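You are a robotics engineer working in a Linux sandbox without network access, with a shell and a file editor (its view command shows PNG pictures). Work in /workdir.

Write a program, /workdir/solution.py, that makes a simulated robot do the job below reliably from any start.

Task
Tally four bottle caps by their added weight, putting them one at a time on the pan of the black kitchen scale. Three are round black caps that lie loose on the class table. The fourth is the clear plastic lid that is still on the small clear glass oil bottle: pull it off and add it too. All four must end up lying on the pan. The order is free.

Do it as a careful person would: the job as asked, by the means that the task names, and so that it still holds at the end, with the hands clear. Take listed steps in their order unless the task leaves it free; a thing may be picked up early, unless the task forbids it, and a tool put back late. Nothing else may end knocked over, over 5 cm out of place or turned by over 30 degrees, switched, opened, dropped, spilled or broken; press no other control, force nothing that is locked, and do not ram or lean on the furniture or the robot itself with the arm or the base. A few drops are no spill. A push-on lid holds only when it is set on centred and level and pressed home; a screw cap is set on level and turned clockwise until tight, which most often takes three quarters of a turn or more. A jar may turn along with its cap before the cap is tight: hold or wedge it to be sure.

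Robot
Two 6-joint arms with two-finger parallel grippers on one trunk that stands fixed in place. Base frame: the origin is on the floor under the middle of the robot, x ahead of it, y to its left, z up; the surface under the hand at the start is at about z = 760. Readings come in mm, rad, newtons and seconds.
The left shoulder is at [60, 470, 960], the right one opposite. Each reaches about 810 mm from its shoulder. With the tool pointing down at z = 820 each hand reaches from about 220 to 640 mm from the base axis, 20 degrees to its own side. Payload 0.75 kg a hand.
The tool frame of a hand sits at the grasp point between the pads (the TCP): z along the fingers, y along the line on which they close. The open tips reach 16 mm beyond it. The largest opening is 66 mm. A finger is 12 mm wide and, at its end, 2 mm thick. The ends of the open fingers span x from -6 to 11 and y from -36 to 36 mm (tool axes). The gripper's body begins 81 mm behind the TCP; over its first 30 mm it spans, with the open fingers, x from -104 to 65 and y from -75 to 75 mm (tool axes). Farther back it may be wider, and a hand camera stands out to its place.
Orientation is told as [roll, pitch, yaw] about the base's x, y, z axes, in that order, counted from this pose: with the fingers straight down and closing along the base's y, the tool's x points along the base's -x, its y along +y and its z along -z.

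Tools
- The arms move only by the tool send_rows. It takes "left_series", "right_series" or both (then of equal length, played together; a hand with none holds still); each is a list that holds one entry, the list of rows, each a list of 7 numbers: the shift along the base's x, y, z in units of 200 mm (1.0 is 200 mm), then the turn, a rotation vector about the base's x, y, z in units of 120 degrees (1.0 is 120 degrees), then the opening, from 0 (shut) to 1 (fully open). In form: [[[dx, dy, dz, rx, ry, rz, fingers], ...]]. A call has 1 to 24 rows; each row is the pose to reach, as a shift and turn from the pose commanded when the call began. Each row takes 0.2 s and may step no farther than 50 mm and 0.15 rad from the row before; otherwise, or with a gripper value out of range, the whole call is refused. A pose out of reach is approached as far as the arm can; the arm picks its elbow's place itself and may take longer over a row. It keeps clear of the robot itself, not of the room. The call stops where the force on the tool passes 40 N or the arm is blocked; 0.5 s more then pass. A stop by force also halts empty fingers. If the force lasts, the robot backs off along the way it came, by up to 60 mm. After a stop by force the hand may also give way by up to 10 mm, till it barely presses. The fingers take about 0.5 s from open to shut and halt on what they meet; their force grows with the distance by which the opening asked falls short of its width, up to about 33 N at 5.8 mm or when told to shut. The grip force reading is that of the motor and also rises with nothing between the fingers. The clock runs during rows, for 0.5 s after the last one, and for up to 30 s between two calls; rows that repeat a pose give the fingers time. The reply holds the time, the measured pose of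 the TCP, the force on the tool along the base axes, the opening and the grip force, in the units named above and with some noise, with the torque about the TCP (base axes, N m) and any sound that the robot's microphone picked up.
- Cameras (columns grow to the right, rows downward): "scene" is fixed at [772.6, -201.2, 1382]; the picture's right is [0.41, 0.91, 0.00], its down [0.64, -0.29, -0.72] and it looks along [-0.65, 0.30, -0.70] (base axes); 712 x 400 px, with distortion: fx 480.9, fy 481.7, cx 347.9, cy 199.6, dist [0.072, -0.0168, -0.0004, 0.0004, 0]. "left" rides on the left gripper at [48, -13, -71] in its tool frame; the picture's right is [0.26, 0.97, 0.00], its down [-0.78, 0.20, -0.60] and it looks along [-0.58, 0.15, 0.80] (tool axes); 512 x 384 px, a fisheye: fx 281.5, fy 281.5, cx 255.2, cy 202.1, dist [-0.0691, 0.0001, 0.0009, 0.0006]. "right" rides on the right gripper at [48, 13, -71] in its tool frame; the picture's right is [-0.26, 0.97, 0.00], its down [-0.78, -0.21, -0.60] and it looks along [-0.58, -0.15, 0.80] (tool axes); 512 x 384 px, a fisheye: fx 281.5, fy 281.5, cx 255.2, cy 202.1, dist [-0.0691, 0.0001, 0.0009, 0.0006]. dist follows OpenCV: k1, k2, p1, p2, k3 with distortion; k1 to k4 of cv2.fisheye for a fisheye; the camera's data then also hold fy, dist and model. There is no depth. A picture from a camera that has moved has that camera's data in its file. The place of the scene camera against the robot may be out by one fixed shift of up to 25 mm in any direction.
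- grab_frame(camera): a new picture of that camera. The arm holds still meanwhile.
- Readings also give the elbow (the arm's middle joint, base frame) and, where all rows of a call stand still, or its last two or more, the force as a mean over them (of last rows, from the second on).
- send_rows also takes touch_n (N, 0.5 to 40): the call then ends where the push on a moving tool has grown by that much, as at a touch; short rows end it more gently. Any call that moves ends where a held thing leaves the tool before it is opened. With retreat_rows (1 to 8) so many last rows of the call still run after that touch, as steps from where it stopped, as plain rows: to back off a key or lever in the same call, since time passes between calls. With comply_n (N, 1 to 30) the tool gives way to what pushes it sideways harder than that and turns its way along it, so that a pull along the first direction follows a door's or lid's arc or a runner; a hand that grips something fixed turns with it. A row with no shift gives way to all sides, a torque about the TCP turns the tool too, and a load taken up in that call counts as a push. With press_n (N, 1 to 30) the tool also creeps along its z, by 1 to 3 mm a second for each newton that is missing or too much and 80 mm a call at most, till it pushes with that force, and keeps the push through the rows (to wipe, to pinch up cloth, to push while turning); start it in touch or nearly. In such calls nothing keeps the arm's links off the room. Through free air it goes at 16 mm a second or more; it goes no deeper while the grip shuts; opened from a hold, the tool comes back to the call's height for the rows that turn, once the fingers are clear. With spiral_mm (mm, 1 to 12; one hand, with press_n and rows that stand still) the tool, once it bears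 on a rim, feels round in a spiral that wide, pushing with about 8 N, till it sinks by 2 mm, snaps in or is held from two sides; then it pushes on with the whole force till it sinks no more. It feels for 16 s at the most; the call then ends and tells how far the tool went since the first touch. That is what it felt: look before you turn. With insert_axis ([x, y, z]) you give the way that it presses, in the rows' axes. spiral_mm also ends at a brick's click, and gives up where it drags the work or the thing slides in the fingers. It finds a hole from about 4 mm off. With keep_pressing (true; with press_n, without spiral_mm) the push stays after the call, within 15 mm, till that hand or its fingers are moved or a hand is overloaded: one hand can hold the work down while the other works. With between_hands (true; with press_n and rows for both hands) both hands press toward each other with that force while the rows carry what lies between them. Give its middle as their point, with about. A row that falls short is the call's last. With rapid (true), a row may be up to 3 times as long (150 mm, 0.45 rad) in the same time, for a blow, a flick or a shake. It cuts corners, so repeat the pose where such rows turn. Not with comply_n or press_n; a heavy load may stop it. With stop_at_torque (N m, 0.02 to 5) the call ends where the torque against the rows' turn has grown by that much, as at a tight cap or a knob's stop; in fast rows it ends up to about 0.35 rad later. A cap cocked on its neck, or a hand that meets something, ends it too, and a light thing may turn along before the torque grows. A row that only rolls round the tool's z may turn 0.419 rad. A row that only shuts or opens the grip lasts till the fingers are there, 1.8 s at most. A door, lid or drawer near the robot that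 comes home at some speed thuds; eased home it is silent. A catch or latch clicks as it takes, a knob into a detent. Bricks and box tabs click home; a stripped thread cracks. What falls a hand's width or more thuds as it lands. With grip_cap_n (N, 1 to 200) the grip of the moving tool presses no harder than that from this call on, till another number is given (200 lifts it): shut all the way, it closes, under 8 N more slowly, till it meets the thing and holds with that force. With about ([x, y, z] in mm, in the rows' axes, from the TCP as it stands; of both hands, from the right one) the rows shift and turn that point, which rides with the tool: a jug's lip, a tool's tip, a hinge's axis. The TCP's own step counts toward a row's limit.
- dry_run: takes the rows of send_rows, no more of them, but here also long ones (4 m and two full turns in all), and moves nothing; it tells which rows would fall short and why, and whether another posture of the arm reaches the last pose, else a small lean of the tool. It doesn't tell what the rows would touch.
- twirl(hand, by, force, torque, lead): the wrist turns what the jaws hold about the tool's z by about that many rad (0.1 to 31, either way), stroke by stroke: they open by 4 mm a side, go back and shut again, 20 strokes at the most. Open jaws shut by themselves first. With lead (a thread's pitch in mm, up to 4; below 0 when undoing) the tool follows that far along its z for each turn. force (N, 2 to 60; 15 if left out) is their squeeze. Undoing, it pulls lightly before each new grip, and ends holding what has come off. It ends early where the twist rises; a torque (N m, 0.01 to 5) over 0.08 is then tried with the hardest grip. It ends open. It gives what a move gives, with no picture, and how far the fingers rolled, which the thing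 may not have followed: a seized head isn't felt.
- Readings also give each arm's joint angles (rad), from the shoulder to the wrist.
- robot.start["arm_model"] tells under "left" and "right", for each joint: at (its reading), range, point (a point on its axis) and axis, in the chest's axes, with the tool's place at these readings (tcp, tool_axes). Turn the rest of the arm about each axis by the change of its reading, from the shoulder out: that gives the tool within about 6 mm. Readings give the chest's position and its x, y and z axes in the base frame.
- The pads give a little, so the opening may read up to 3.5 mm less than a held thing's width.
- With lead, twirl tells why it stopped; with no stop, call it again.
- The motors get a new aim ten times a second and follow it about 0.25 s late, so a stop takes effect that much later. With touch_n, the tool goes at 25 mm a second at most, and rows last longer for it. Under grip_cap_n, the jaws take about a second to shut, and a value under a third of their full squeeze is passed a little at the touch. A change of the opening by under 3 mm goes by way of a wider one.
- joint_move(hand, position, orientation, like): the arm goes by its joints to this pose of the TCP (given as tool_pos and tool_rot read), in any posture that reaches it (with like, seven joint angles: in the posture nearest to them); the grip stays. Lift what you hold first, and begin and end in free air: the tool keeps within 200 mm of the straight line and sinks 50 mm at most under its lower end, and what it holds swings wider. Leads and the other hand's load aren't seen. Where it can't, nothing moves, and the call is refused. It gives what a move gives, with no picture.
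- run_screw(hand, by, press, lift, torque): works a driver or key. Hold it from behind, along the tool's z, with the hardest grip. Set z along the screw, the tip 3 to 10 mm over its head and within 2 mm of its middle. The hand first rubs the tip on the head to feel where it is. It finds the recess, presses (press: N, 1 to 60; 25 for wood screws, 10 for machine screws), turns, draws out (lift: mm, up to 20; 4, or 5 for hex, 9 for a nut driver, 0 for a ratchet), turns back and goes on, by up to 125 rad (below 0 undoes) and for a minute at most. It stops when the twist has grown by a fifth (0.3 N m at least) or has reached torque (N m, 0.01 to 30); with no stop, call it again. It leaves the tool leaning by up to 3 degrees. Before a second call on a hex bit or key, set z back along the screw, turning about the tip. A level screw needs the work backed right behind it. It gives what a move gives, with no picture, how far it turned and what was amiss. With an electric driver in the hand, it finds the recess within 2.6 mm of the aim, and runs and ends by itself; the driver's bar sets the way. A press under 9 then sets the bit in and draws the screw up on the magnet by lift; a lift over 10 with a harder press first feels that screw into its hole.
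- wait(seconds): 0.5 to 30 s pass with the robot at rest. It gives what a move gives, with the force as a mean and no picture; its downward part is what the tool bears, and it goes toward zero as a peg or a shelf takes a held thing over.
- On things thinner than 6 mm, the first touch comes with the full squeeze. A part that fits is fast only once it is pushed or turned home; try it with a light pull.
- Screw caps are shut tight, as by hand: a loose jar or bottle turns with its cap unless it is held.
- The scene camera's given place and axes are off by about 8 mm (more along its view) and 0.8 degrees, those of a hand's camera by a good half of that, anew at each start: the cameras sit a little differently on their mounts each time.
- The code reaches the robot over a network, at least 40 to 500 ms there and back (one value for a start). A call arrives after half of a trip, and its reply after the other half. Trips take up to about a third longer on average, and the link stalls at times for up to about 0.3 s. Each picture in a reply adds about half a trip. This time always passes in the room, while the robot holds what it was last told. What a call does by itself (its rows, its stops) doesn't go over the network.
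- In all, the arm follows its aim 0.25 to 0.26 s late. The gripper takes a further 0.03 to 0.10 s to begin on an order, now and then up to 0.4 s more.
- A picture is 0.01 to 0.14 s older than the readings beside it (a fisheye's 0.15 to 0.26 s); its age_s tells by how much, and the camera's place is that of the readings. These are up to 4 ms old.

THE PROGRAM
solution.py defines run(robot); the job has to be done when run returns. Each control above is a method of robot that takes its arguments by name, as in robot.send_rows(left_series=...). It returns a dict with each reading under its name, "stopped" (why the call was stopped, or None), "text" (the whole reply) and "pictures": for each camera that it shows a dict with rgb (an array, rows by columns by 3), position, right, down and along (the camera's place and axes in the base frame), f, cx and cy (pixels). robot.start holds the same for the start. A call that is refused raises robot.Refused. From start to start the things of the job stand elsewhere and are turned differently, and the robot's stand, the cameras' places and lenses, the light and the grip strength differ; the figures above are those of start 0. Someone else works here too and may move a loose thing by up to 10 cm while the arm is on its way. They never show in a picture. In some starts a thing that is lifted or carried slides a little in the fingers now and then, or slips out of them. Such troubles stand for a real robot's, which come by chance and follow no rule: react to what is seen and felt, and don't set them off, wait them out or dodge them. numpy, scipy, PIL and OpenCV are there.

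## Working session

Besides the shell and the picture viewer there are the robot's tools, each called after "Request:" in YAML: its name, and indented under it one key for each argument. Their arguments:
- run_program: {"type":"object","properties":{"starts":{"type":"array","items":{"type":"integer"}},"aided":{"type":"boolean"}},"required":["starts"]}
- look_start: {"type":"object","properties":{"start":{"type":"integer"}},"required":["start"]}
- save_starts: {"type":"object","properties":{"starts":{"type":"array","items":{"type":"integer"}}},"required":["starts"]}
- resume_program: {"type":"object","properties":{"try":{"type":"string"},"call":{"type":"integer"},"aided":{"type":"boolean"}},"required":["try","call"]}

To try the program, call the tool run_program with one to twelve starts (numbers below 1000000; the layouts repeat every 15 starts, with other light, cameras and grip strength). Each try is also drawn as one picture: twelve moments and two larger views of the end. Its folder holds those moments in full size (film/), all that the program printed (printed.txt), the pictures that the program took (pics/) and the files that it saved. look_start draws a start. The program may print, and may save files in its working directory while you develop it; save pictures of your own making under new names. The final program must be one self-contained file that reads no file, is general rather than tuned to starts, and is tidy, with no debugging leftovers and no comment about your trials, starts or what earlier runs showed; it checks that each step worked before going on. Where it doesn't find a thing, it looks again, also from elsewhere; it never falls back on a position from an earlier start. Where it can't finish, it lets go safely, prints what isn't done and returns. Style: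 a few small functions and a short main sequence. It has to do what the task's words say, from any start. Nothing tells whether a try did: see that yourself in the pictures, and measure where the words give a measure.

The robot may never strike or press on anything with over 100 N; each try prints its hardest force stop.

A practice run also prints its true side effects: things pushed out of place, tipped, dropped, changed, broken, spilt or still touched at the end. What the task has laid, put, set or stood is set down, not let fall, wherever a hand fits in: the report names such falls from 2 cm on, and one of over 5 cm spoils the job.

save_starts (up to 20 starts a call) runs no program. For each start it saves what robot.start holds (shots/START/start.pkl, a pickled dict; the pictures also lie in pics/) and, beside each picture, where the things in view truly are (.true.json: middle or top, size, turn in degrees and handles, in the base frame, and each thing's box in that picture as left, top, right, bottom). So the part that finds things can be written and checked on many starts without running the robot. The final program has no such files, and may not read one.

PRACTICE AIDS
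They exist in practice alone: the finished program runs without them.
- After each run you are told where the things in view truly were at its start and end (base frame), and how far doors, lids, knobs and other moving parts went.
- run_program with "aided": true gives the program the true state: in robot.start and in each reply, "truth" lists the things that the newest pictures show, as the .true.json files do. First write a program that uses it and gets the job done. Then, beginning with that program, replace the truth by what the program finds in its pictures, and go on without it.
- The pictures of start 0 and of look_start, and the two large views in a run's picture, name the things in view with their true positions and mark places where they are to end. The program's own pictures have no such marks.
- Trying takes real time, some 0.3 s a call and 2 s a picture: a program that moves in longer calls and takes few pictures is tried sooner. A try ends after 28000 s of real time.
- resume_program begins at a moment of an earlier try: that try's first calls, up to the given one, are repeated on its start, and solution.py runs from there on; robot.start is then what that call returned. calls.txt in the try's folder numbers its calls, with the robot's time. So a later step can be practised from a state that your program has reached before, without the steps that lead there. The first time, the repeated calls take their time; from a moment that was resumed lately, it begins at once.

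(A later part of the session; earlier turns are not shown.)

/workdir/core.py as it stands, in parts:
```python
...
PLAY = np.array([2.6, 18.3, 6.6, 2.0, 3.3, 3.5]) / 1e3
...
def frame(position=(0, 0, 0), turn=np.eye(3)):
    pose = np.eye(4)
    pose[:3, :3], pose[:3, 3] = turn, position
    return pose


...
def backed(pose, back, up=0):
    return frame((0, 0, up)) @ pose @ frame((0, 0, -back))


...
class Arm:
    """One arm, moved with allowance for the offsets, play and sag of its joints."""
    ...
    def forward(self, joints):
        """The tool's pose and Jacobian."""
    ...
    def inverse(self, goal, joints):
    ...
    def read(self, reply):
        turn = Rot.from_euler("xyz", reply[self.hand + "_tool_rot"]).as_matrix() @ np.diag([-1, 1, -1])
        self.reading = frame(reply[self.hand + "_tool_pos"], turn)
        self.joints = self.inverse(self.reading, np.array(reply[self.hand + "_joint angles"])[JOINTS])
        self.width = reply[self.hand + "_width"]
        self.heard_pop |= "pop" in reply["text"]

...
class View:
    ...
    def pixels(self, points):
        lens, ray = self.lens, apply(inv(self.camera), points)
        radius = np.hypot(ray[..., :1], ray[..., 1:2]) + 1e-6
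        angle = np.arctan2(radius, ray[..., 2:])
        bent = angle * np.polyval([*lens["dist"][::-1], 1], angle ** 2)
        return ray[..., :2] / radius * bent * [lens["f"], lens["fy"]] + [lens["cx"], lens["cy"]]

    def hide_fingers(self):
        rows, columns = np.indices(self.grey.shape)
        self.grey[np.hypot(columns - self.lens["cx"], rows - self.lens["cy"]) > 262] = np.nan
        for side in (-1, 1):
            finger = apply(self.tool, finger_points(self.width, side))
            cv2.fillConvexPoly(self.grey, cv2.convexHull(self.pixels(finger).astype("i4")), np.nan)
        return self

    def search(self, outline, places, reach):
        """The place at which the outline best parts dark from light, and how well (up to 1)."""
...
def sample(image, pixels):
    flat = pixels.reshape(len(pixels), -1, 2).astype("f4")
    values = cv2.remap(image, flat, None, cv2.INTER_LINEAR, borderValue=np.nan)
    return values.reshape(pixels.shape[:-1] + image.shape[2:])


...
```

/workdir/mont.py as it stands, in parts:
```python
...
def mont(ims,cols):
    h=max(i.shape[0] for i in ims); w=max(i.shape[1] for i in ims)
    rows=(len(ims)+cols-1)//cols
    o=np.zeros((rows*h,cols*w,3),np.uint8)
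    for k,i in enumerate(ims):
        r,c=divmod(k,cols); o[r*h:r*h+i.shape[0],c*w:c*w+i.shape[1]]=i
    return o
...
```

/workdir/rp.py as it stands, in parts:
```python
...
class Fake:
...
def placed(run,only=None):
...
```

Request:
run_program:
  starts: [7,1,2,4,9,11]
  aided: true

```text
start 7: the program ran to its end; ended at 312 s after 161 calls; force stops 0; side effects: none; picture: runs/012_start7/film.png
truly, at the start (base frame, mm): bottle cap middle [350.0, 50.0, 770.0], turned -90.0 degrees; kitchen scale pan top [398.0, -70.0, 780.0], turned -90.0 degrees; bottle cap middle [350.0, -190.0, 770.0], turned -90.0 degrees; bottle cap middle [440.0, -190.0, 770.0], turned -90.0 degrees; oil bottle middle [463.0, 55.0, 807.0], turned 8.0 degrees; wooden lid middle [518.0, -383.0, 839.0], turned -90.0 degrees; screw lid middle [597.0, -196.0, 840.0], turned -95.0 degrees; spatula middle [378.0, -237.0, 765.0], turned -1.0 degrees; plastic lid middle [463.0, 55.0, 851.0], turned 8.0 degrees; wick tube middle [514.0, -211.0, 767.0], turned 2.0 degrees; candle wick middle [395.0, 208.0, 833.0], turned -90.0 degrees; candle jar middle [518.0, -383.0, 800.0], turned -90.0 degrees; melter lid middle [600.0, -64.0, 938.0], turned 174.0 degrees; wax jar middle [597.0, -196.0, 802.0], turned -95.0 degrees; probe cap middle [303.0, 120.0, 765.0], turned -89.0 degrees; wicked jar middle [395.0, 208.0, 800.0], turned -90.0 degrees
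truly, at the end (base frame, mm): bottle cap middle [436.0, -36.0, 788.0], turned -78.0 degrees; kitchen scale pan top [398.0, -70.0, 780.0], turned -90.0 degrees; bottle cap middle [365.0, -106.0, 788.0], turned -84.0 degrees; bottle cap middle [434.0, -104.0, 788.0], turned -82.0 degrees; oil bottle middle [463.0, 55.0, 807.0], turned 8.0 degrees; candle wick middle [395.0, 208.0, 833.0], turned -90.0 degrees; candle snuffer middle [305.0, 350.0, 776.0], turned -90.0 degrees; kitchen scale tare button middle [294.0, -125.0, 781.0], slid to -0.0 (shut 0.0, open 2.0); wicked jar middle [395.0, 208.0, 800.0], turned -90.0 degrees; lighter button middle [395.0, 275.0, 775.0], slid to -0.0 (shut 0.0, open 1.0); spatula middle [378.0, -237.0, 765.0], turned -1.0 degrees; probe cap middle [303.0, 120.0, 765.0], turned -89.0 degrees; arc lighter middle [379.0, 274.0, 767.0], turned -87.0 degrees; probe cap middle [305.0, -458.0, 765.0], turned -92.0 degrees; wooden lid middle [510.0, 210.0, 839.0], turned -90.0 degrees; wooden lid middle [518.0, -383.0, 839.0], turned -90.0 degrees
truly, parts that move: lighter button slides from 0 (shut) to 1 (open) mm: -0 at the start, -0 to -0 on the way, -0 at the end; kitchen scale tare button slides from 0 (shut) to 2 (open) mm: -0 at the start, -0 to -0 on the way, -0 at the end; unit button slides from 0 (shut) to 1 (open) mm: -0 at the start, -0 to -0 on the way, -0 at the end; power button slides from 0 (shut) to 1 (open) mm: -0 at the start, -0 to -0 on the way, -0 at the end; dial turns from 0 (shut) to 355 (open) degrees: 0 at the start, 0 to 0 on the way, 0 at the end; melter heat switch turns from 0 (shut) to 14 (open) degrees: -0 at the start, -0 to -0 on the way, -0 at the end
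Done: the three caps and the lid lie on the pan.

start 1: the program ran to its end; ended at 351 s after 160 calls; force stops 0; side effects: none; picture: runs/012_start1/film.png
truly, at the start (base frame, mm): bottle cap middle [350.0, 100.0, 770.0], turned -90.0 degrees; kitchen scale pan top [398.0, -20.0, 780.0], turned -90.0 degrees; bottle cap middle [350.0, -140.0, 770.0], turned -90.0 degrees; bottle cap middle [440.0, -140.0, 770.0], turned -90.0 degrees; oil bottle middle [440.0, 105.0, 807.0], turned -90.0 degrees; plastic lid middle [440.0, 105.0, 851.0], turned -90.0 degrees; candle wick middle [395.0, 258.0, 833.0], turned -90.0 degrees; probe cap middle [303.0, 170.0, 765.0], turned -89.0 degrees; thermometer middle [377.0, 172.0, 774.0], turned -89.0 degrees; wicked jar middle [395.0, 258.0, 800.0], turned -90.0 degrees; wooden lid middle [510.0, 260.0, 839.0], turned -90.0 degrees; kitchen scale middle [380.0, -20.0, 771.0], turned -90.0 degrees; laminated menu middle [382.0, -10.0, 761.0], turned -91.0 degrees; kitchen scale tare button middle [294.0, -75.0, 781.0], slid to -0.0 (shut 0.0, open 2.0); work mat middle [400.0, -16.0, 760.0], turned -90.0 degrees; spatula middle [378.0, -187.0, 765.0], turned -1.0 degrees
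truly, at the end (base frame, mm): bottle cap middle [365.0, 12.0, 788.0], turned -94.0 degrees; kitchen scale pan top [398.0, -20.0, 780.0], turned -90.0 degrees; bottle cap middle [362.0, -53.0, 788.0], turned -85.0 degrees; bottle cap middle [433.0, 14.0, 788.0], turned -78.0 degrees; oil bottle middle [444.0, 105.0, 807.0], turned -90.0 degrees; candle wick middle [395.0, 258.0, 833.0], turned -90.0 degrees; wicked jar middle [395.0, 258.0, 800.0], turned -90.0 degrees; probe cap middle [303.0, 170.0, 765.0], turned -89.0 degrees; candle snuffer middle [305.0, 400.0, 776.0], turned -90.0 degrees; probe cap middle [305.0, -408.0, 765.0], turned -92.0 degrees; spatula middle [378.0, -187.0, 765.0], turned -1.0 degrees; arc lighter middle [379.0, 324.0, 767.0], turned -87.0 degrees; kitchen scale tare button middle [294.0, -75.0, 781.0], slid to -0.0 (shut 0.0, open 2.0); wooden lid middle [510.0, 260.0, 839.0], turned -90.0 degrees; thermometer middle [377.0, 172.0, 774.0], turned -89.0 degrees; wooden lid middle [518.0, -333.0, 839.0], turned -90.0 degrees
truly, parts that move: kitchen scale tare button slides from 0 (shut) to 2 (open) mm: -0 at the start, -0 to -0 on the way, -0 at the end; power button slides from 0 (shut) to 1 (open) mm: -0 at the start, -0 to -0 on the way, -0 at the end; unit button slides from 0 (shut) to 1 (open) mm: -0 at the start, -0 to -0 on the way, -0 at the end; dial turns from 0 (shut) to 355 (open) degrees: 0 at the start, 0 to 0 on the way, 0 at the end; melter heat switch turns from 0 (shut) to 14 (open) degrees: -0 at the start, -0 to -0 on the way, -0 at the end; lighter button slides from 0 (shut) to 1 (open) mm: -0 at the start, -0 to -0 on the way, -0 at the end
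Done: the three caps and the lid lie on the pan.

start 2: the program ran to its end; ended at 343 s after 159 calls; force stops 0; side effects: none; picture: runs/012_start2/film.png
truly, at the start (base frame, mm): bottle cap middle [350.0, 100.0, 770.0], turned -90.0 degrees; kitchen scale pan top [398.0, -20.0, 780.0], turned -90.0 degrees; bottle cap middle [350.0, -140.0, 770.0], turned -90.0 degrees; bottle cap middle [440.0, -140.0, 770.0], turned -90.0 degrees; oil bottle middle [440.0, 105.0, 807.0], turned -90.0 degrees; plastic lid middle [440.0, 105.0, 851.0], turned -90.0 degrees; kitchen scale tare button middle [294.0, -75.0, 781.0], slid to -0.0 (shut 0.0, open 2.0); candle wick middle [395.0, 258.0, 833.0], turned -90.0 degrees; probe cap middle [303.0, 171.0, 765.0], turned -89.0 degrees; spatula middle [378.0, -187.0, 765.0], turned -1.0 degrees; thermometer middle [377.0, 172.0, 774.0], turned -89.0 degrees; kitchen scale middle [380.0, -20.0, 771.0], turned -90.0 degrees; wicked jar middle [395.0, 258.0, 800.0], turned -90.0 degrees; laminated menu middle [382.0, -10.0, 761.0], turned -91.0 degrees; wooden lid middle [510.0, 260.0, 839.0], turned -90.0 degrees; work mat middle [400.0, -15.0, 760.0], turned -90.0 degrees
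truly, at the end (base frame, mm): bottle cap middle [362.0, 16.0, 788.0], turned -94.0 degrees; kitchen scale pan top [398.0, -20.0, 780.0], turned -90.0 degrees; bottle cap middle [362.0, -56.0, 788.0], turned -84.0 degrees; bottle cap middle [434.0, 15.0, 788.0], turned -79.0 degrees; oil bottle middle [440.0, 106.0, 807.0], turned -89.0 degrees; candle wick middle [395.0, 258.0, 833.0], turned -90.0 degrees; wicked jar middle [395.0, 258.0, 800.0], turned -90.0 degrees; probe cap middle [303.0, 171.0, 764.0], turned -89.0 degrees; candle snuffer middle [305.0, 400.0, 776.0], turned -90.0 degrees; probe cap middle [305.0, -408.0, 765.0], turned -92.0 degrees; spatula middle [378.0, -187.0, 765.0], turned -1.0 degrees; arc lighter middle [379.0, 324.0, 767.0], turned -87.0 degrees; unit button middle [436.0, 184.0, 787.0], slid to -0.0 (shut 0.0, open 1.0); kitchen scale tare button middle [294.0, -75.0, 781.0], slid to -0.0 (shut 0.0, open 2.0); wooden lid middle [510.0, 260.0, 839.0], turned -90.0 degrees; thermometer middle [377.0, 172.0, 774.0], turned -89.0 degrees
truly, parts that move: kitchen scale tare button slides from 0 (shut) to 2 (open) mm: -0 at the start, -0 to -0 on the way, -0 at the end; unit button slides from 0 (shut) to 1 (open) mm: -0 at the start, -0 to -0 on the way, -0 at the end; power button slides from 0 (shut) to 1 (open) mm: -0 at the start, -0 to -0 on the way, -0 at the end; dial turns from 0 (shut) to 355 (open) degrees: 0 at the start, 0 to 0 on the way, 0 at the end; melter heat switch turns from 0 (shut) to 14 (open) degrees: -0 at the start, -0 to -0 on the way, -0 at the end; lighter button slides from 0 (shut) to 1 (open) mm: -0 at the start, -0 to -0 on the way, -0 at the end
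Done: the three caps and the lid lie on the pan.

start 4: the program ran to its end; ended at 394 s after 162 calls; force stops 0; side effects: none; picture: runs/012_start4/film.png
truly, at the start (base frame, mm): bottle cap middle [400.0, 150.0, 770.0], turned -90.0 degrees; kitchen scale pan top [448.0, 30.0, 780.0], turned -90.0 degrees; bottle cap middle [400.0, -90.0, 770.0], turned -90.0 degrees; bottle cap middle [490.0, -90.0, 770.0], turned -90.0 degrees; oil bottle middle [490.0, 155.0, 807.0], turned -90.0 degrees; kitchen scale tare button middle [344.0, -25.0, 781.0], slid to -0.0 (shut 0.0, open 2.0); spatula middle [428.0, -137.0, 765.0], turned -1.0 degrees; plastic lid middle [490.0, 155.0, 851.0], turned -90.0 degrees; kitchen scale middle [430.0, 30.0, 771.0], turned -90.0 degrees; laminated menu middle [432.0, 40.0, 761.0], turned -91.0 degrees; work mat middle [451.0, 34.0, 760.0], turned -90.0 degrees; candle wick middle [445.0, 308.0, 833.0], turned -90.0 degrees; wooden lid middle [568.0, -283.0, 839.0], turned -90.0 degrees; probe cap middle [353.0, 220.0, 765.0], turned -89.0 degrees; probe cap middle [355.0, -358.0, 765.0], turned -92.0 degrees; wick tube middle [564.0, -111.0, 767.0], turned 2.0 degrees
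truly, at the end (base frame, mm): bottle cap middle [487.0, 62.0, 788.0], turned -30.0 degrees; kitchen scale pan top [448.0, 30.0, 780.0], turned -90.0 degrees; bottle cap middle [414.0, -5.0, 788.0], turned -85.0 degrees; bottle cap middle [485.0, -2.0, 788.0], turned -84.0 degrees; oil bottle middle [490.0, 155.0, 807.0], turned -91.0 degrees; probe cap middle [353.0, 220.0, 765.0], turned -89.0 degrees; candle wick middle [445.0, 308.0, 833.0], turned -90.0 degrees; probe cap middle [355.0, -358.0, 765.0], turned -92.0 degrees; wicked jar middle [445.0, 308.0, 800.0], turned -90.0 degrees; spatula middle [428.0, -137.0, 765.0], turned -1.0 degrees; thermometer middle [427.0, 222.0, 774.0], turned -89.0 degrees; arc lighter middle [429.0, 374.0, 767.0], turned -87.0 degrees; plastic lid middle [416.0, 63.0, 785.0], turned -43.0 degrees; kitchen scale tare button middle [344.0, -25.0, 781.0], slid to -0.0 (shut 0.0, open 2.0); thermometer middle [429.0, -360.0, 774.0], turned -92.0 degrees; wooden lid middle [560.0, 310.0, 839.0], turned -90.0 degrees
truly, parts that move: kitchen scale tare button slides from 0 (shut) to 2 (open) mm: -0 at the start, -0 to -0 on the way, -0 at the end; power button slides from 0 (shut) to 1 (open) mm: -0 at the start, -0 to -0 on the way, -0 at the end; unit button slides from 0 (shut) to 1 (open) mm: -0 at the start, -0 to -0 on the way, -0 at the end; dial turns from 0 (shut) to 355 (open) degrees: 0 at the start, 0 to 0 on the way, 0 at the end; melter heat switch turns from 0 (shut) to 14 (open) degrees: -0 at the start, -0 to -0 on the way, -0 at the end; lighter button slides from 0 (shut) to 1 (open) mm: -0 at the start, -0 to -0 on the way, -0 at the end
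Done: the three caps and the lid lie on the pan.

start 9: the program ran to its end; ended at 309 s after 165 calls; force stops 0; side effects: none; picture: runs/012_start9/film.png
truly, at the start (base frame, mm): bottle cap middle [350.0, 150.0, 770.0], turned -90.0 degrees; kitchen scale pan top [398.0, 30.0, 780.0], turned -90.0 degrees; bottle cap middle [350.0, -90.0, 770.0], turned -90.0 degrees; bottle cap middle [440.0, -90.0, 770.0], turned -90.0 degrees; oil bottle middle [440.0, 155.0, 807.0], turned -90.0 degrees; plastic lid middle [440.0, 155.0, 851.0], turned -90.0 degrees; candle wick middle [395.0, 308.0, 833.0], turned -90.0 degrees; wicked jar middle [395.0, 308.0, 800.0], turned -90.0 degrees; wooden lid middle [510.0, 310.0, 839.0], turned -90.0 degrees; kitchen scale tare button middle [294.0, -25.0, 781.0], slid to -0.0 (shut 0.0, open 2.0); spatula middle [378.0, -137.0, 765.0], turned -1.0 degrees; probe cap middle [303.0, 220.0, 765.0], turned -89.0 degrees; wick sticker middle [395.0, 308.0, 771.0], turned -90.0 degrees; thermometer middle [377.0, 222.0, 774.0], turned -89.0 degrees; kitchen scale middle [380.0, 30.0, 771.0], turned -90.0 degrees; candle jar middle [510.0, 310.0, 800.0], turned -90.0 degrees
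truly, at the end (base frame, mm): bottle cap middle [361.0, 66.0, 788.0], turned -97.0 degrees; kitchen scale pan top [398.0, 30.0, 780.0], turned -90.0 degrees; bottle cap middle [361.0, -7.0, 788.0], turned -86.0 degrees; bottle cap middle [433.0, 66.0, 788.0], turned -80.0 degrees; oil bottle middle [440.0, 156.0, 807.0], turned -90.0 degrees; candle wick middle [395.0, 308.0, 833.0], turned -90.0 degrees; probe cap middle [303.0, 220.0, 765.0], turned -89.0 degrees; probe cap middle [305.0, -358.0, 765.0], turned -92.0 degrees; wicked jar middle [395.0, 308.0, 800.0], turned -90.0 degrees; candle snuffer middle [305.0, 450.0, 776.0], turned -90.0 degrees; spatula middle [378.0, -137.0, 765.0], turned -1.0 degrees; thermometer middle [377.0, 222.0, 774.0], turned -89.0 degrees; arc lighter middle [379.0, 374.0, 767.0], turned -87.0 degrees; thermometer middle [379.0, -360.0, 774.0], turned -92.0 degrees; wooden lid middle [518.0, -283.0, 839.0], turned -90.0 degrees; wooden lid middle [510.0, 310.0, 839.0], turned -90.0 degrees
truly, parts that move: kitchen scale tare button slides from 0 (shut) to 2 (open) mm: -0 at the start, -0 to -0 on the way, -0 at the end; power button slides from 0 (shut) to 1 (open) mm: -0 at the start, -0 to -0 on the way, -0 at the end; unit button slides from 0 (shut) to 1 (open) mm: -0 at the start, -0 to -0 on the way, -0 at the end; dial turns from 0 (shut) to 355 (open) degrees: 0 at the start, 0 to 0 on the way, 0 at the end; melter heat switch turns from 0 (shut) to 14 (open) degrees: -0 at the start, -0 to -0 on the way, -0 at the end; lighter button slides from 0 (shut) to 1 (open) mm: -0 at the start, -0 to -0 on the way, -0 at the end
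Done: the three caps and the lid lie on the pan.

start 11: the program ran to its end; ended at 332 s after 164 calls; force stops 0; side effects: none; picture: runs/012_start11/film.png
truly, at the start (base frame, mm): bottle cap middle [350.0, 100.0, 770.0], turned -90.0 degrees; kitchen scale pan top [398.0, -20.0, 780.0], turned -90.0 degrees; bottle cap middle [350.0, -140.0, 770.0], turned -90.0 degrees; bottle cap middle [440.0, -140.0, 770.0], turned -90.0 degrees; oil bottle middle [440.0, 105.0, 807.0], turned -90.0 degrees; plastic lid middle [440.0, 105.0, 851.0], turned -90.0 degrees; spatula middle [378.0, -187.0, 765.0], turned -1.0 degrees; candle wick middle [395.0, 258.0, 833.0], turned -90.0 degrees; kitchen scale tare button middle [294.0, -75.0, 781.0], slid to -0.0 (shut 0.0, open 2.0); wooden lid middle [518.0, -333.0, 839.0], turned -90.0 degrees; screw lid middle [597.0, -146.0, 840.0], turned -95.0 degrees; wick tube middle [514.0, -161.0, 767.0], turned 2.0 degrees; probe cap middle [303.0, 170.0, 765.0], turned -89.0 degrees; kitchen scale middle [380.0, -20.0, 771.0], turned -90.0 degrees; wicked jar middle [395.0, 258.0, 800.0], turned -90.0 degrees; melter lid middle [600.0, -14.0, 938.0], turned 174.0 degrees
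truly, at the end (base frame, mm): bottle cap middle [362.0, 10.0, 788.0], turned -95.0 degrees; kitchen scale pan top [398.0, -20.0, 780.0], turned -90.0 degrees; bottle cap middle [366.0, -55.0, 788.0], turned -85.0 degrees; bottle cap middle [433.0, 15.0, 788.0], turned -79.0 degrees; oil bottle middle [440.0, 104.0, 807.0], turned -90.0 degrees; candle wick middle [395.0, 258.0, 833.0], turned -90.0 degrees; wicked jar middle [395.0, 258.0, 800.0], turned -90.0 degrees; probe cap middle [303.0, 170.0, 764.0], turned -89.0 degrees; candle snuffer middle [305.0, 400.0, 776.0], turned -90.0 degrees; lighter button middle [395.0, 325.0, 775.0], slid to -0.0 (shut 0.0, open 1.0); wick sticker middle [395.0, 258.0, 771.0], turned -90.0 degrees; probe cap middle [305.0, -408.0, 765.0], turned -92.0 degrees; arc lighter middle [379.0, 324.0, 767.0], turned -87.0 degrees; spatula middle [378.0, -187.0, 765.0], turned -1.0 degrees; wooden lid middle [510.0, 260.0, 839.0], turned -90.0 degrees; kitchen scale tare button middle [294.0, -75.0, 781.0], slid to -0.0 (shut 0.0, open 2.0)
truly, parts that move: kitchen scale tare button slides from 0 (shut) to 2 (open) mm: -0 at the start, -0 to -0 on the way, -0 at the end; lighter button slides from 0 (shut) to 1 (open) mm: -0 at the start, -0 to -0 on the way, -0 at the end; power button slides from 0 (shut) to 1 (open) mm: -0 at the start, -0 to -0 on the way, -0 at the end; unit button slides from 0 (shut) to 1 (open) mm: -0 at the start, -0 to -0 on the way, -0 at the end; dial turns from 0 (shut) to 355 (open) degrees: 0 at the start, 0 to 0 on the way, 0 at the end; melter heat switch turns from 0 (shut) to 14 (open) degrees: -0 at the start, -0 to -0 on the way, -0 at the end
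Done: the three caps and the lid lie on the pan.
```

```bash
cd /workdir && cat > s1.py <<'E'
from rp import *
from scipy.optimize import least_squares
D={}
for run in sorted(glob.glob('runs/012_*')):
    st,L=pickle.load(open(run+'/log.pkl','rb')); S=pickle.load(open(run+'/sent.pkl','rb')); R=Fake(); R.start=st
    for h in('left','right'):
        a=Arm(R,h); C=a.command; q=a.joints; rec=[]
        for hh,rows,r in S:
            if hh!=h: continue
            P=[frame(C[:3,3]+np.array(w[:3])*200,Rot.from_rotvec(np.array(w[3:6])*np.radians(120)).as_matrix()@C[:3,:3]) for w in rows]; C=P[-1]
            q0=a.joints; a.read({**r,'text':''}); Q=[a.inverse(p,a.joints) for p in P[-2:]]
            rec.append((Q[0],Q[1],a.joints,q0,len(rows),rows[-1][6],norm(backed(a.reading,200)[:2,3]-a.pivots[1,:2]),r['time']))
        D[run,h]=rec
        lead=np.array([x[0]-x[1] for x in rec]); e=np.array([x[2]-x[1] for x in rec]); ok=np.array([x[4]>3 for x in rec]); dist=np.array([x[6] for x in rec]); s=''
        for j in range(6):
            m=ok&(abs(lead[:,j])>.5*PLAY[j]); X=np.c_[np.ones(len(e)),np.sign(lead[:,j]),(dist-400)/100][m]; c=np.linalg.lstsq(X,e[m,j],rcond=None)[0]; s+=' | %5.1f %4.1f %4.1f sd%.1f'%(*(c*1e3),np.std(e[m,j]-X@c)*1e3)
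        print(run[-7:],h[0],s)
pickle.dump(D,open('servo.pkl','wb'))
E
python s1.py; cat runs/012_*/pushes.txt | python -c "
import sys,numpy as np,re
d={}
for l in sys.stdin:
    w=l.split(); m=np.array(re.search(r'\[(.*)\]',l)[1].split(),float); d.setdefault((w[2],w[4],'retry' if w[6]=='1' else ''),[]).append(m)
for k,v in sorted(d.items()): v=np.array(v); print(k,len(v),v.mean(0).round(1),v.std(0).round(1),np.linalg.norm(v,axis=1).max().round(1))
"; grep -h "sight bottle" runs/01[012]*/notes.txt | awk '{printf "%s %s e", $1,$5; s=$0; sub(/.* e /,"",s); printf "%s   ", s; if(NR%6==0) print ""}'
```

```text
_start1 l  |   2.3 -0.2 -0.9 sd3.5 |  29.9  1.4  5.6 sd5.4 |   4.1 -1.2 -4.0 sd6.5 |  -7.4 -1.7 -1.5 sd5.8 |  -4.6 -0.4  2.8 sd5.4 |   5.4 -0.9 -0.1 sd6.7
_start1 r  |   2.0 -1.4 -0.2 sd3.1 |  31.8  0.2  6.1 sd5.3 |  -1.0 -0.4 -5.1 sd5.7 |  -6.8 -1.1 -0.8 sd6.4 |  -1.4  0.0  3.3 sd6.0 |   8.0  0.1  0.3 sd6.8
start11 l  |   2.6 -0.6  0.5 sd4.2 |  31.5  0.1  6.6 sd5.5 |   0.0 -0.0 -4.6 sd5.6 |  -8.0 -0.6 -3.6 sd7.1 |  -1.0  0.3  1.8 sd7.3 |   7.7  1.0  2.1 sd7.8
start11 r  |   1.1 -0.4  0.3 sd3.4 |  31.7  1.3  7.1 sd4.6 |   1.7  0.2 -4.7 sd5.3 |  -5.2 -1.2 -2.2 sd6.4 |  -3.6 -0.7  3.1 sd5.1 |   5.4 -0.8  1.2 sd7.2
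_start2 l  |   2.6 -0.8 -1.3 sd2.0 |  30.7 -0.7  5.5 sd4.2 |   4.7 -0.9 -3.5 sd5.2 |  -7.5  0.4 -0.7 sd7.2 |  -6.0 -0.6  1.8 sd5.1 |   7.3  1.9 -2.2 sd8.5
_start2 r  |   2.0 -0.5 -1.0 sd2.3 |  32.0  1.1  6.0 sd3.8 |  -0.4  0.0 -4.7 sd3.8 |  -6.5 -0.1 -0.7 sd5.6 |  -1.9 -0.6  2.9 sd5.6 |   6.5 -0.2 -0.8 sd6.3
_start4 l  |   2.0  0.0 -0.6 sd2.6 |  30.5  0.3  5.2 sd4.9 |  -1.3 -0.9 -4.2 sd5.8 |  -5.0 -2.8  1.6 sd7.9 |  -0.9  0.2  2.9 sd6.9 |   6.1 -1.9 -2.4 sd8.5
_start4 r  |   3.6  0.5 -0.4 sd2.5 |  31.5 -2.2  6.7 sd4.3 |   2.6  0.5 -5.4 sd4.9 |  -7.5  2.2 -3.7 sd11.5 |  -3.4 -0.0  3.2 sd5.8 |   8.0  3.2  2.3 sd11.6
_start7 l  |   1.4 -0.6  0.2 sd3.1 |  30.4 -0.2  5.3 sd5.7 |   4.1  0.7 -3.5 sd5.7 |  -5.7 -0.7 -1.0 sd4.5 |  -5.8  1.4  2.1 sd7.2 |   3.4  0.1 -1.1 sd5.3
_start7 r  |  -0.8 -0.7  1.5 sd2.7 |  32.7  1.3  5.5 sd5.3 |  -0.8 -0.8 -5.0 sd5.9 |  -5.1 -1.0 -3.5 sd6.5 |  -0.8 -1.4  3.2 sd5.2 |   4.1  0.2  2.9 sd6.8
_start9 l  |  -1.0 -0.9  0.8 sd3.6 |  30.3  2.2  5.4 sd4.2 |  -1.8 -0.5 -4.4 sd5.8 |  -5.3 -1.5 -1.6 sd5.0 |  -0.7 -1.1  2.0 sd6.0 |   2.2 -1.0  0.5 sd5.9
_start9 r  |   2.8 -0.8 -0.8 sd3.3 |  33.5 -0.4  8.7 sd4.6 |  -2.1 -3.8 -9.0 sd8.3 |  -9.1 -0.7 -2.6 sd7.8 |  -1.3 -1.1  4.5 sd7.0 |   9.0 -0.7  0.9 sd8.6
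('get_bearings', '30', '') 36 [ 0.1 -0.1  0.2] [1.1 1.4 2.2] 5.0
('let_go', '10', '') 30 [-0.3 -0.3 -4.2] [1.  1.6 3.1] 13.3
('let_go', '20', '') 24 [0.3 0.1 2.4] [1.3 1.1 3.2] 8.9
('let_go', '20', 'retry') 17 [-0.  -0.1 -0.9] [1.2 1.  2.3] 5.3
('let_go', '30', '') 30 [0.2 0.5 1.2] [1.2 1.2 1.7] 5.1
('let_go', '6', '') 25 [ 0.1 -0.1  0.1] [1.1 1.3 2.1] 6.8
('let_go', '6', 'retry') 7 [-0.4  0.6  1. ] [0.9 0.7 1. ] 2.6
('look_round', '30', '') 143 [ 0.2 -0.   0.6] [1.3 1.5 2.8] 9.6
('look_round', '30', 'retry') 1 [-0.5  0.4  0. ] [0. 0. 0.] 0.6
('park', '30', '') 114 [-0.4 -0.1  0.2] [1.3 1.4 1.8] 7.5
('park', '30', 'retry') 48 [-0.2  0.2 -2.6] [0.7 0.9 1.8] 5.4
('pick_up', '10', '') 18 [-0.   0.  -0.8] [1.  1.  2.2] 6.6
('pick_up', '10', 'retry') 1 [-0.7 -0.3 -0.4] [0. 0. 0.] 0.9
('pull_lid', '30', '') 6 [ 0.7 -0.5  1.9] [0.5 0.7 2.2] 5.7
('take', '20', '') 84 [ 0.   0.1 -0. ] [1.2 1.2 1.5] 5.5
('take', '20', 'retry') 21 [-0.   0.   0.1] [1.  0.8 1.8] 4.1
('take', '8', '') 30 [ 0.1 -0.2  0.7] [1.1 0.8 1. ] 3.0
('weigh', '4', '') 6 [-1.2  0.2 -3.8] [0.8 0.2 0.8] 5.3
[14 0.5 e[0. 2.]   [15 0.5 e[0.5 1.5]   [16 0.5 e[0.5 1. ]   [17 0.47 e[0. 1.]   [18 0.61 e[-0.5  2. ]   [19 0.61 e[0. 2.]   
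[14 0.51 e[1. 0.]   [15 0.49 e[1.5 0.5]   [16 0.48 e[1.  0.5]   [17 0.48 e[1.5 1.5]   [18 0.55 e[1.  0.5]   [19 0.5 e[1.5 2.5]   
[14 0.51 e[0.5 1.5]   [15 0.5 e[0.5 1.5]   [16 0.51 e[0. 1.]   [17 0.51 e[0. 1.]   [18 0.53 e[0. 2.]   [19 0.51 e[0.5 2. ]   
[14 0.48 e[0.5 0.5]   [15 0.49 e[0.5 0.5]   [16 0.48 e[0.5 0.5]   [17 0.45 e[ 0.5 -0.5]   [18 0.53 e[0.5 0.5]   [19 0.51 e[0.5 0.5]   
[14 0.42 e[0.  0.5]   [15 0.43 e[0.  0.5]   [16 0.45 e[4. 1.]   [17 0.45 e[4. 1.]   [18 0.55 e[3.  2.5]   [19 0.53 e[2.5 2.5]   
[14 0.52 e[0. 0.]   [15 0.51 e[0.5 0.5]   [16 0.52 e[0.5 0. ]   [17 0.46 e[0. 0.]   [18 0.58 e[-0.5 -1.5]   [19 0.56 e[ 0. -3.]   
[14 0.57 e[ 1.  -0.5]   [15 0.53 e[ 1. -1.]   [16 0.55 e[ 0.5 -0.5]   [17 0.54 e[ 1.  -1.5]   [18 0.57 e[1. 0.]   [19 0.62 e[ 0. -1.]   
[14 0.53 e[1. 0.]   [15 0.52 e[0.5 0.5]   [16 0.53 e[1. 0.]   [17 0.47 e[-1.  -0.5]   [18 0.58 e[1. 0.]   [19 0.54 e[1.  0.5]   
[14 0.39 e[0.  0.5]   [15 0.39 e[0.  0.5]   [16 0.37 e[0.  0.5]   [17 0.37 e[-2.  -0.5]   [18 0.55 e[-1.  -1.5]   [19 0.54 e[-1. -1.]   
[14 0.54 e[0. 0.]   [15 0.53 e[0.5 1. ]   [16 0.52 e[0.5 0.5]   [17 0.51 e[0.5 0.5]   [18 0.57 e[1.  2.5]   [19 0.54 e[0.5 2. ]   
[14 0.41 e[0. 0.]   [15 0.43 e[0.  0.5]   [16 0.44 e[0.  0.5]   [17 0.46 e[-0.5 -0.5]   [18 0.62 e[0.  0.5]   [19 0.46 e[-1.   1.5]   
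[14 0.54 e[0.5 0. ]   [15 0.54 e[ 0.5 -0.5]   [16 0.55 e[ 0.5 -0.5]   [17 0.52 e[ 1.  -1.5]   [18 0.55 e[ 0.5 -2. ]   [19 0.58 e[ 0.  -1.5]   
```

```bash
cd /workdir && cat > s2.py <<'E'
from rp import *
D=pickle.load(open('servo.pkl','rb')); np.set_printoptions(precision=1)
R=Fake(); R.start=pickle.load(open('shots/0/start.pkl','rb')); A={h:Arm(R,h) for h in('left','right')}
for (run,h),rec in D.items():
    a=A[h]; X=[];Y=[];T=[]; s=np.zeros(6); JJ=[]
    for ql,qc,q,q0,n,op,dist,t in rec:
        if n<4: continue
        s=np.clip((ql-qc)/PLAY,-1,1); P,J=a.forward(q); K=inv(J)@np.block([[np.eye(3),np.zeros((3,3))],[np.zeros((3,3)),P[:3,:3]/1e3]])
        Jw=J[:3]-200*np.cross(J[3:].T,P[:3,2]).T
        X.append(np.hstack([K*1e3,np.diag(s),np.diag(-Jw[2])[:,1:3]/100])); Y.append((q-qc)*1e3); T.append((t,n,op,s[1],s[2],(q-q0)[1]*1e3)); JJ.append(J)
    X=np.array(X);Y=np.array(Y); c=np.linalg.lstsq(X.reshape(-1,14),Y.ravel(),rcond=None)[0]; r=Y-X@c
    print(run[-7:],h[0],c[:6],c[6:12],c[12:],'sd',r.std(0))
    if run.endswith('t1') and h=='left': out=[(t,rr) for t,rr in zip(T,r)]
for t,rr in out[:60]: print(np.array(t),rr)
E
python s2.py
```

```text
_start1 l [ 0.7 -1.5 -4.3 -4.3  6.1 -0.3] [ 0.   2.3 -1.6 -0.8 -0.7 -0.1] [4.4 2.7] sd [2.9 5.  5.5 3.  3.7 4.5]
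_start1 r [ 0.9  1.1 -3.7  5.   5.8  0.5] [-0.8  0.5 -0.6  0.   0.2  1. ] [5.1 1.6] sd [2.4 5.1 4.5 3.9 3.9 5.3]
start11 l [ 0.4 -1.2 -3.5 -3.8  7.3 -0.4] [0.1 0.6 0.5 0.3 0.4 1.1] [5.3 1.5] sd [3.7 5.5 4.7 3.9 4.  5.9]
start11 r [ 0.7  1.  -4.   3.1  5.2  0. ] [ 0.1  1.7  0.3 -0.5 -0.6 -0.1] [5.2 1.9] sd [2.9 4.8 4.7 4.2 4.2 5.4]
_start2 l [ 0.5 -1.1 -4.3 -5.5  4.1 -1. ] [-0.5 -0.4 -0.9  0.4 -0.6  1.6] [5.2 1.7] sd [1.6 3.2 3.4 4.8 2.4 5.7]
_start2 r [ 0.8  1.4 -3.2  4.9  4.  -0.1] [-0.1  1.2 -0.1 -0.  -0.6  0.3] [5.3 1.9] sd [1.6 3.9 2.5 3.5 3.  4.7]
_start4 l [ 1.4 -1.8 -2.8 -5.2  4.5 -1.2] [ 0.5  1.1 -2.  -1.5 -0.5 -0.5] [4.6 2.6] sd [2.2 4.2 3.6 3.7 3.1 4.5]
_start4 r [ 0.1  1.  -4.5  6.7  5.1 -2.4] [ 1.1 -2.1  0.9  1.9  0.2  1.9] [5.4 1.1] sd [2.3 4.9 4.7 5.5 4.1 6.7]
_start7 l [ 0.7 -0.4 -4.4 -6.   6.4 -0.4] [-0.2  0.1  1.   0.2  0.2  0.5] [5.3 1.1] sd [2.5 5.4 4.  2.7 3.3 3.4]
_start7 r [ 0.6 -0.6 -5.1  4.1 10.1 -0. ] [ 0.   1.1 -0.5  0.1 -0.7  0.9] [5.5 0.1] sd [1.7 3.7 3.4 3.9 3.7 5.1]
_start9 l [ 1.4 -0.5 -3.1 -3.4  5.6 -0.6] [-0.6  2.8  0.3 -0.7 -0.3 -0.5] [5.1 1.1] sd [3.1 3.8 4.4 3.4 4.  5.2]
_start9 r [ 1.   2.  -4.5  6.6  5.4 -1.7] [-0.2  0.8 -2.8 -0.3 -0.3 -0.2] [4.6 2.4] sd [2.5 5.3 5.6 3.7 4.1 5. ]
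[   5.3    9.     1.    -1.     1.  -640.5] [ 5.2 -7.9  4.8 -3.1 -3.7  6.4]
[  8.    9.    1.    1.   -1.  369.1] [-3.1  2.3 -6.7 -5.2  4.4  0.3]
[10.5  6.   1.   1.  -1.  31.5] [-0.6  6.2 -4.1 -0.2  2.2  3.9]
[ 13.1   6.    1.    1.   -0.9 241.1] [ 2.5  3.  -3.7 -2.   0.5  1.2]
[17.   5.   0.2  1.  -0.9 23.4] [-0.9 -1.2  1.6 -3.8 -0.5 -0.7]
[  20.6   11.     1.    -1.     1.  -134.6] [-3.8 -1.3  6.3 -0.  -4.8 -0.3]
[  24.1   10.     1.    -1.     1.  -523.6] [-3.  -0.9  1.8 -2.3 -5.9 -3.3]
[ 51.2  14.    1.    1.   -1.  505.4] [ 0.  -0.1 -1.5 -5.4  3.2 -3.5]
[ 54.2   8.    1.    1.    1.  -27.6] [-4.8 -4.7 -4.5 -8.6  7.   1.5]
[  59.1   17.     1.    -1.    -1.  -484.5] [ 8.1 -1.8 -4.9 -5.   0.6  5.4]
[ 79.8  21.    1.    1.   -1.  758.6] [  1.5   2.3 -11.4  -4.1   6.2   5. ]
[98.4  4.   1.   1.   1.   0.5] [ 1.7 -0.7 -6.4 -7.1  2.8  2.9]
[101.3   7.    1.    1.    1.  102.4] [ 1.3 -2.   2.4 -0.4 -3.9 -3.8]
[103.8   5.    1.    1.   -1.   53.8] [-0.3 -1.5 -1.2 -4.5  0.4  2.2]
[106.8   8.    1.    1.   -1.   62.1] [ 0.  -0.2 -8.6 -8.1  5.5  2.3]
[111.9  11.    0.   -1.   -1.  -50.9] [ 0.8  3.9  5.1 -1.7 -8.3 -8. ]
[127.9  11.    0.    1.   -1.  124.2] [ 0.  -5.3  2.1 -4.  -0.2  1. ]
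[132.3  18.    0.    1.   -1.  165.3] [-0.2  5.3 -5.7  2.1  1.5 -3.6]
[ 136.8   11.     1.    -1.     1.  -252.3] [-1.4 14.5 -7.1 -9.4  2.2 10.4]
[ 138.8    6.     1.    -1.     0.9 -204.8] [ 0.2 12.  -7.4 -5.2  3.2  3.3]
[ 142.8   15.     1.    -1.     1.  -770.9] [ 3.5 -7.2  0.2 -4.1 -0.7  5.2]
[144.4   4.    1.    1.   -1.   31.6] [ 0.1  3.4 -1.7  1.5  0.8  2.6]
[149.3  12.    0.2   1.   -0.9 639.5] [ 1.  -7.3 10.2 -1.4 -1.   1.7]
[ 152.9   11.     1.    -1.     1.  -125.3] [ 0.5 -3.8 12.8 -3.4 -8.4  3.5]
[ 156.6   11.     1.    -1.     1.  -523.6] [-7.  -0.1 -4.6 -4.3 -2.  -6.3]
[173.8  12.    0.7   1.   -1.  473.3] [ 2.7  1.2  0.3  0.8  1.9 -1.6]
[175.5   4.    0.7  -1.   -1.   -8.8] [-1.2  0.9  0.8  0.9 -3.1 -3. ]
[178.5   8.    0.7   1.   -0.7 202.1] [ 1.3  4.7 -1.3 -2.3 -3.4  2.4]
[181.1   5.    0.7   1.   -0.9  95.9] [ 1.8  5.1 -1.4 -0.4 -1.  -1.5]
[184.3   8.    0.7   1.   -0.9  95.7] [-0.9 -1.1  0.3  2.5  1.5 -8.2]
[188.7   8.    0.   -1.   -1.  -99.1] [-1.3 -1.3  3.9  0.6  0.3 -7.4]
[191.1   8.    0.    1.   -1.  206.9] [-1.1 -4.7  6.7 -2.7  1.5 -0.5]
[193.6   8.    0.    1.    1.   48.1] [-1.7 -2.   1.   1.   0.7 -3.6]
[ 198.3   12.     0.7   -1.     1.  -206.7] [ 0.2  5.1  4.5 -2.3 -4.2  4. ]
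[ 200.6    7.     0.7   -1.    -1.  -156.5] [ 2.7 -2.4 10.5 -5.8 -3.8  5.5]
[ 203.7   11.     0.7   -1.     1.  -661.6] [ 3.6 -9.4  5.6 -3.8 -3.7  4.6]
[205.4   4.    0.7   1.   -1.   19.1] [ 0.7  1.1  3.4 -2.7 -1.5  2.1]
[210.4  12.    0.2   1.   -0.9 640.1] [-3.8 -8.2 13.6 -0.3 -4.4 -0.9]
[ 214.    11.     1.    -1.     1.  -119.6] [-1.5  4.5 -5.1  2.1 -0.1 -6.1]
[ 217.7   11.     1.    -1.     1.  -541.8] [ 3.8 -5.5 -1.3 -6.2 -3.4  6.4]
[267.1   4.    1.    1.   -1.   16.9] [-4.3  0.   0.9  2.5 -1.  -8.6]
[270.5  12.    0.2   1.   -0.9 651.7] [-3.8 -3.4 -4.2  1.6  7.1 -7.7]
[ 274.1   11.     1.    -1.     1.  -131. ] [-4.4  1.9  5.7  1.1 -7.7 -6.5]
[ 277.8   11.     1.    -1.     1.  -536.9] [ 0.6 -6.7 -3.  -4.8  3.   0.1]
[328.    4.    1.    1.    1.   13.9] [ 3.  -3.8 -0.2 -4.8  1.8  4. ]
[333.   12.    0.2   1.   -1.  659. ] [ 2.7  1.8 -3.2 -0.7 -0.3  1.1]
[ 336.6   11.     1.    -1.     1.  -138.5] [-0.8  4.4 -5.8  0.2  2.8 -5.2]
[ 340.2   11.     1.    -1.     1.  -538.2] [ 5.5 -8.7 -1.  -3.   2.7  1.1]
```

```bash
cd /workdir && cat > q4.py <<'E'
from rp import *
RS=np.arange(10,30,.5); acc={}; ims=[]; V=[]
for run in sorted(glob.glob('runs/01[012]_*')):
    for i,v,T in placed(run,(14,16,17,18,19)):
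        n={14:'a',16:'a',17:'a',18:'b',19:'c'}[i]; c=T['plastic lid'][0][:2]
        v.hide_fingers(); V.append((run,i,v,c))
        if i in(16,19) and run[-10:] in('012_start4','011_start7','012_start7'):
            u=v.pixels(np.r_[c,835]).astype(int); y=max(u[1]-70,0); ims.append(cv2.resize(v.lens['rgb'][y:y+128,u[0]-85:u[0]+85,::-1],(512,384),interpolation=2))
        gy,gx=np.gradient(np.log(v.grey)); d=gx+1j*gy; f=np.nan_to_num(d*d*(1/(abs(d)**2+1e-4))); F=cv2.GaussianBlur(np.dstack([f.real,f.imag]).astype('f4'),(0,0),.9)
        ZS=np.arange(100,-5,-.5); to=np.exp(1j*np.angle((v.camera[:2,3]-c)@[1,1j])); z=c@[1,1j]+to*np.r_[RS,-RS][:,None]*np.exp(1j*np.linspace(-1.6,1.6,31))
        u=v.pixels(np.stack(np.broadcast_arrays(z.real,z.imag,762+ZS[:,None,None]),-1)); t=(u[...,2:,:]-u[...,:-2,:])@[1,1j]; e=np.nan_to_num(sample(F,u[...,1:-1,:]))@[1,1j]
        acc.setdefault(n,[]).append((abs(e)/(1+(np.angle(-e*t.conj()/t)/.5)**4)).mean(-1))
for n,a in acc.items():
    m=np.mean(a,0); im=cv2.resize(cv2.applyColorMap((np.clip(m*1.3,0,1)*255).astype('u1'),cv2.COLORMAP_JET),(512,384),interpolation=0); cv2.putText(im,n,(3,14),0,.5,(255,255,255)); ims.append(im)
    pk=np.argwhere((m==cv2.dilate(m,np.ones((7,7))))&(m>.33)); print(n,len(a),sorted([(round(float(m[i,j]),2),float(np.r_[RS,-RS][j]),float(ZS[i])) for i,j in pk],reverse=True)[:14])
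cv2.imwrite('v/a.png',mont(ims,3))
for x in V: x[2].arm=None
pickle.dump(V,open('watch.pkl','wb'))
E
python q4.py
```

```text
a 36 [(0.85, -24.0, 92.5), (0.65, 24.0, 84.5), (0.65, -17.5, 94.0), (0.6, 23.0, 92.0), (0.57, 15.0, 92.0), (0.48, 24.0, 41.5), (0.39, -14.0, 89.5), (0.37, -18.0, 20.5)]
b 12 [(0.77, -23.5, 92.5), (0.74, -17.0, 93.5), (0.72, 24.5, 84.5), (0.7, 15.5, 92.0), (0.59, 23.0, 93.0), (0.48, 21.5, 38.0), (0.47, 26.0, 44.5), (0.4, 13.5, 74.5), (0.4, -22.5, 38.5), (0.36, 26.0, 7.5), (0.36, 25.5, 5.5)]
c 12 [(0.77, -22.5, 92.5), (0.72, -16.5, 93.5), (0.66, 24.0, 84.0), (0.64, 16.5, 92.0), (0.56, 23.0, 93.0), (0.46, 22.0, 37.5), (0.45, 25.0, 41.5), (0.45, 16.5, 78.5), (0.39, -22.5, 36.5)]
```

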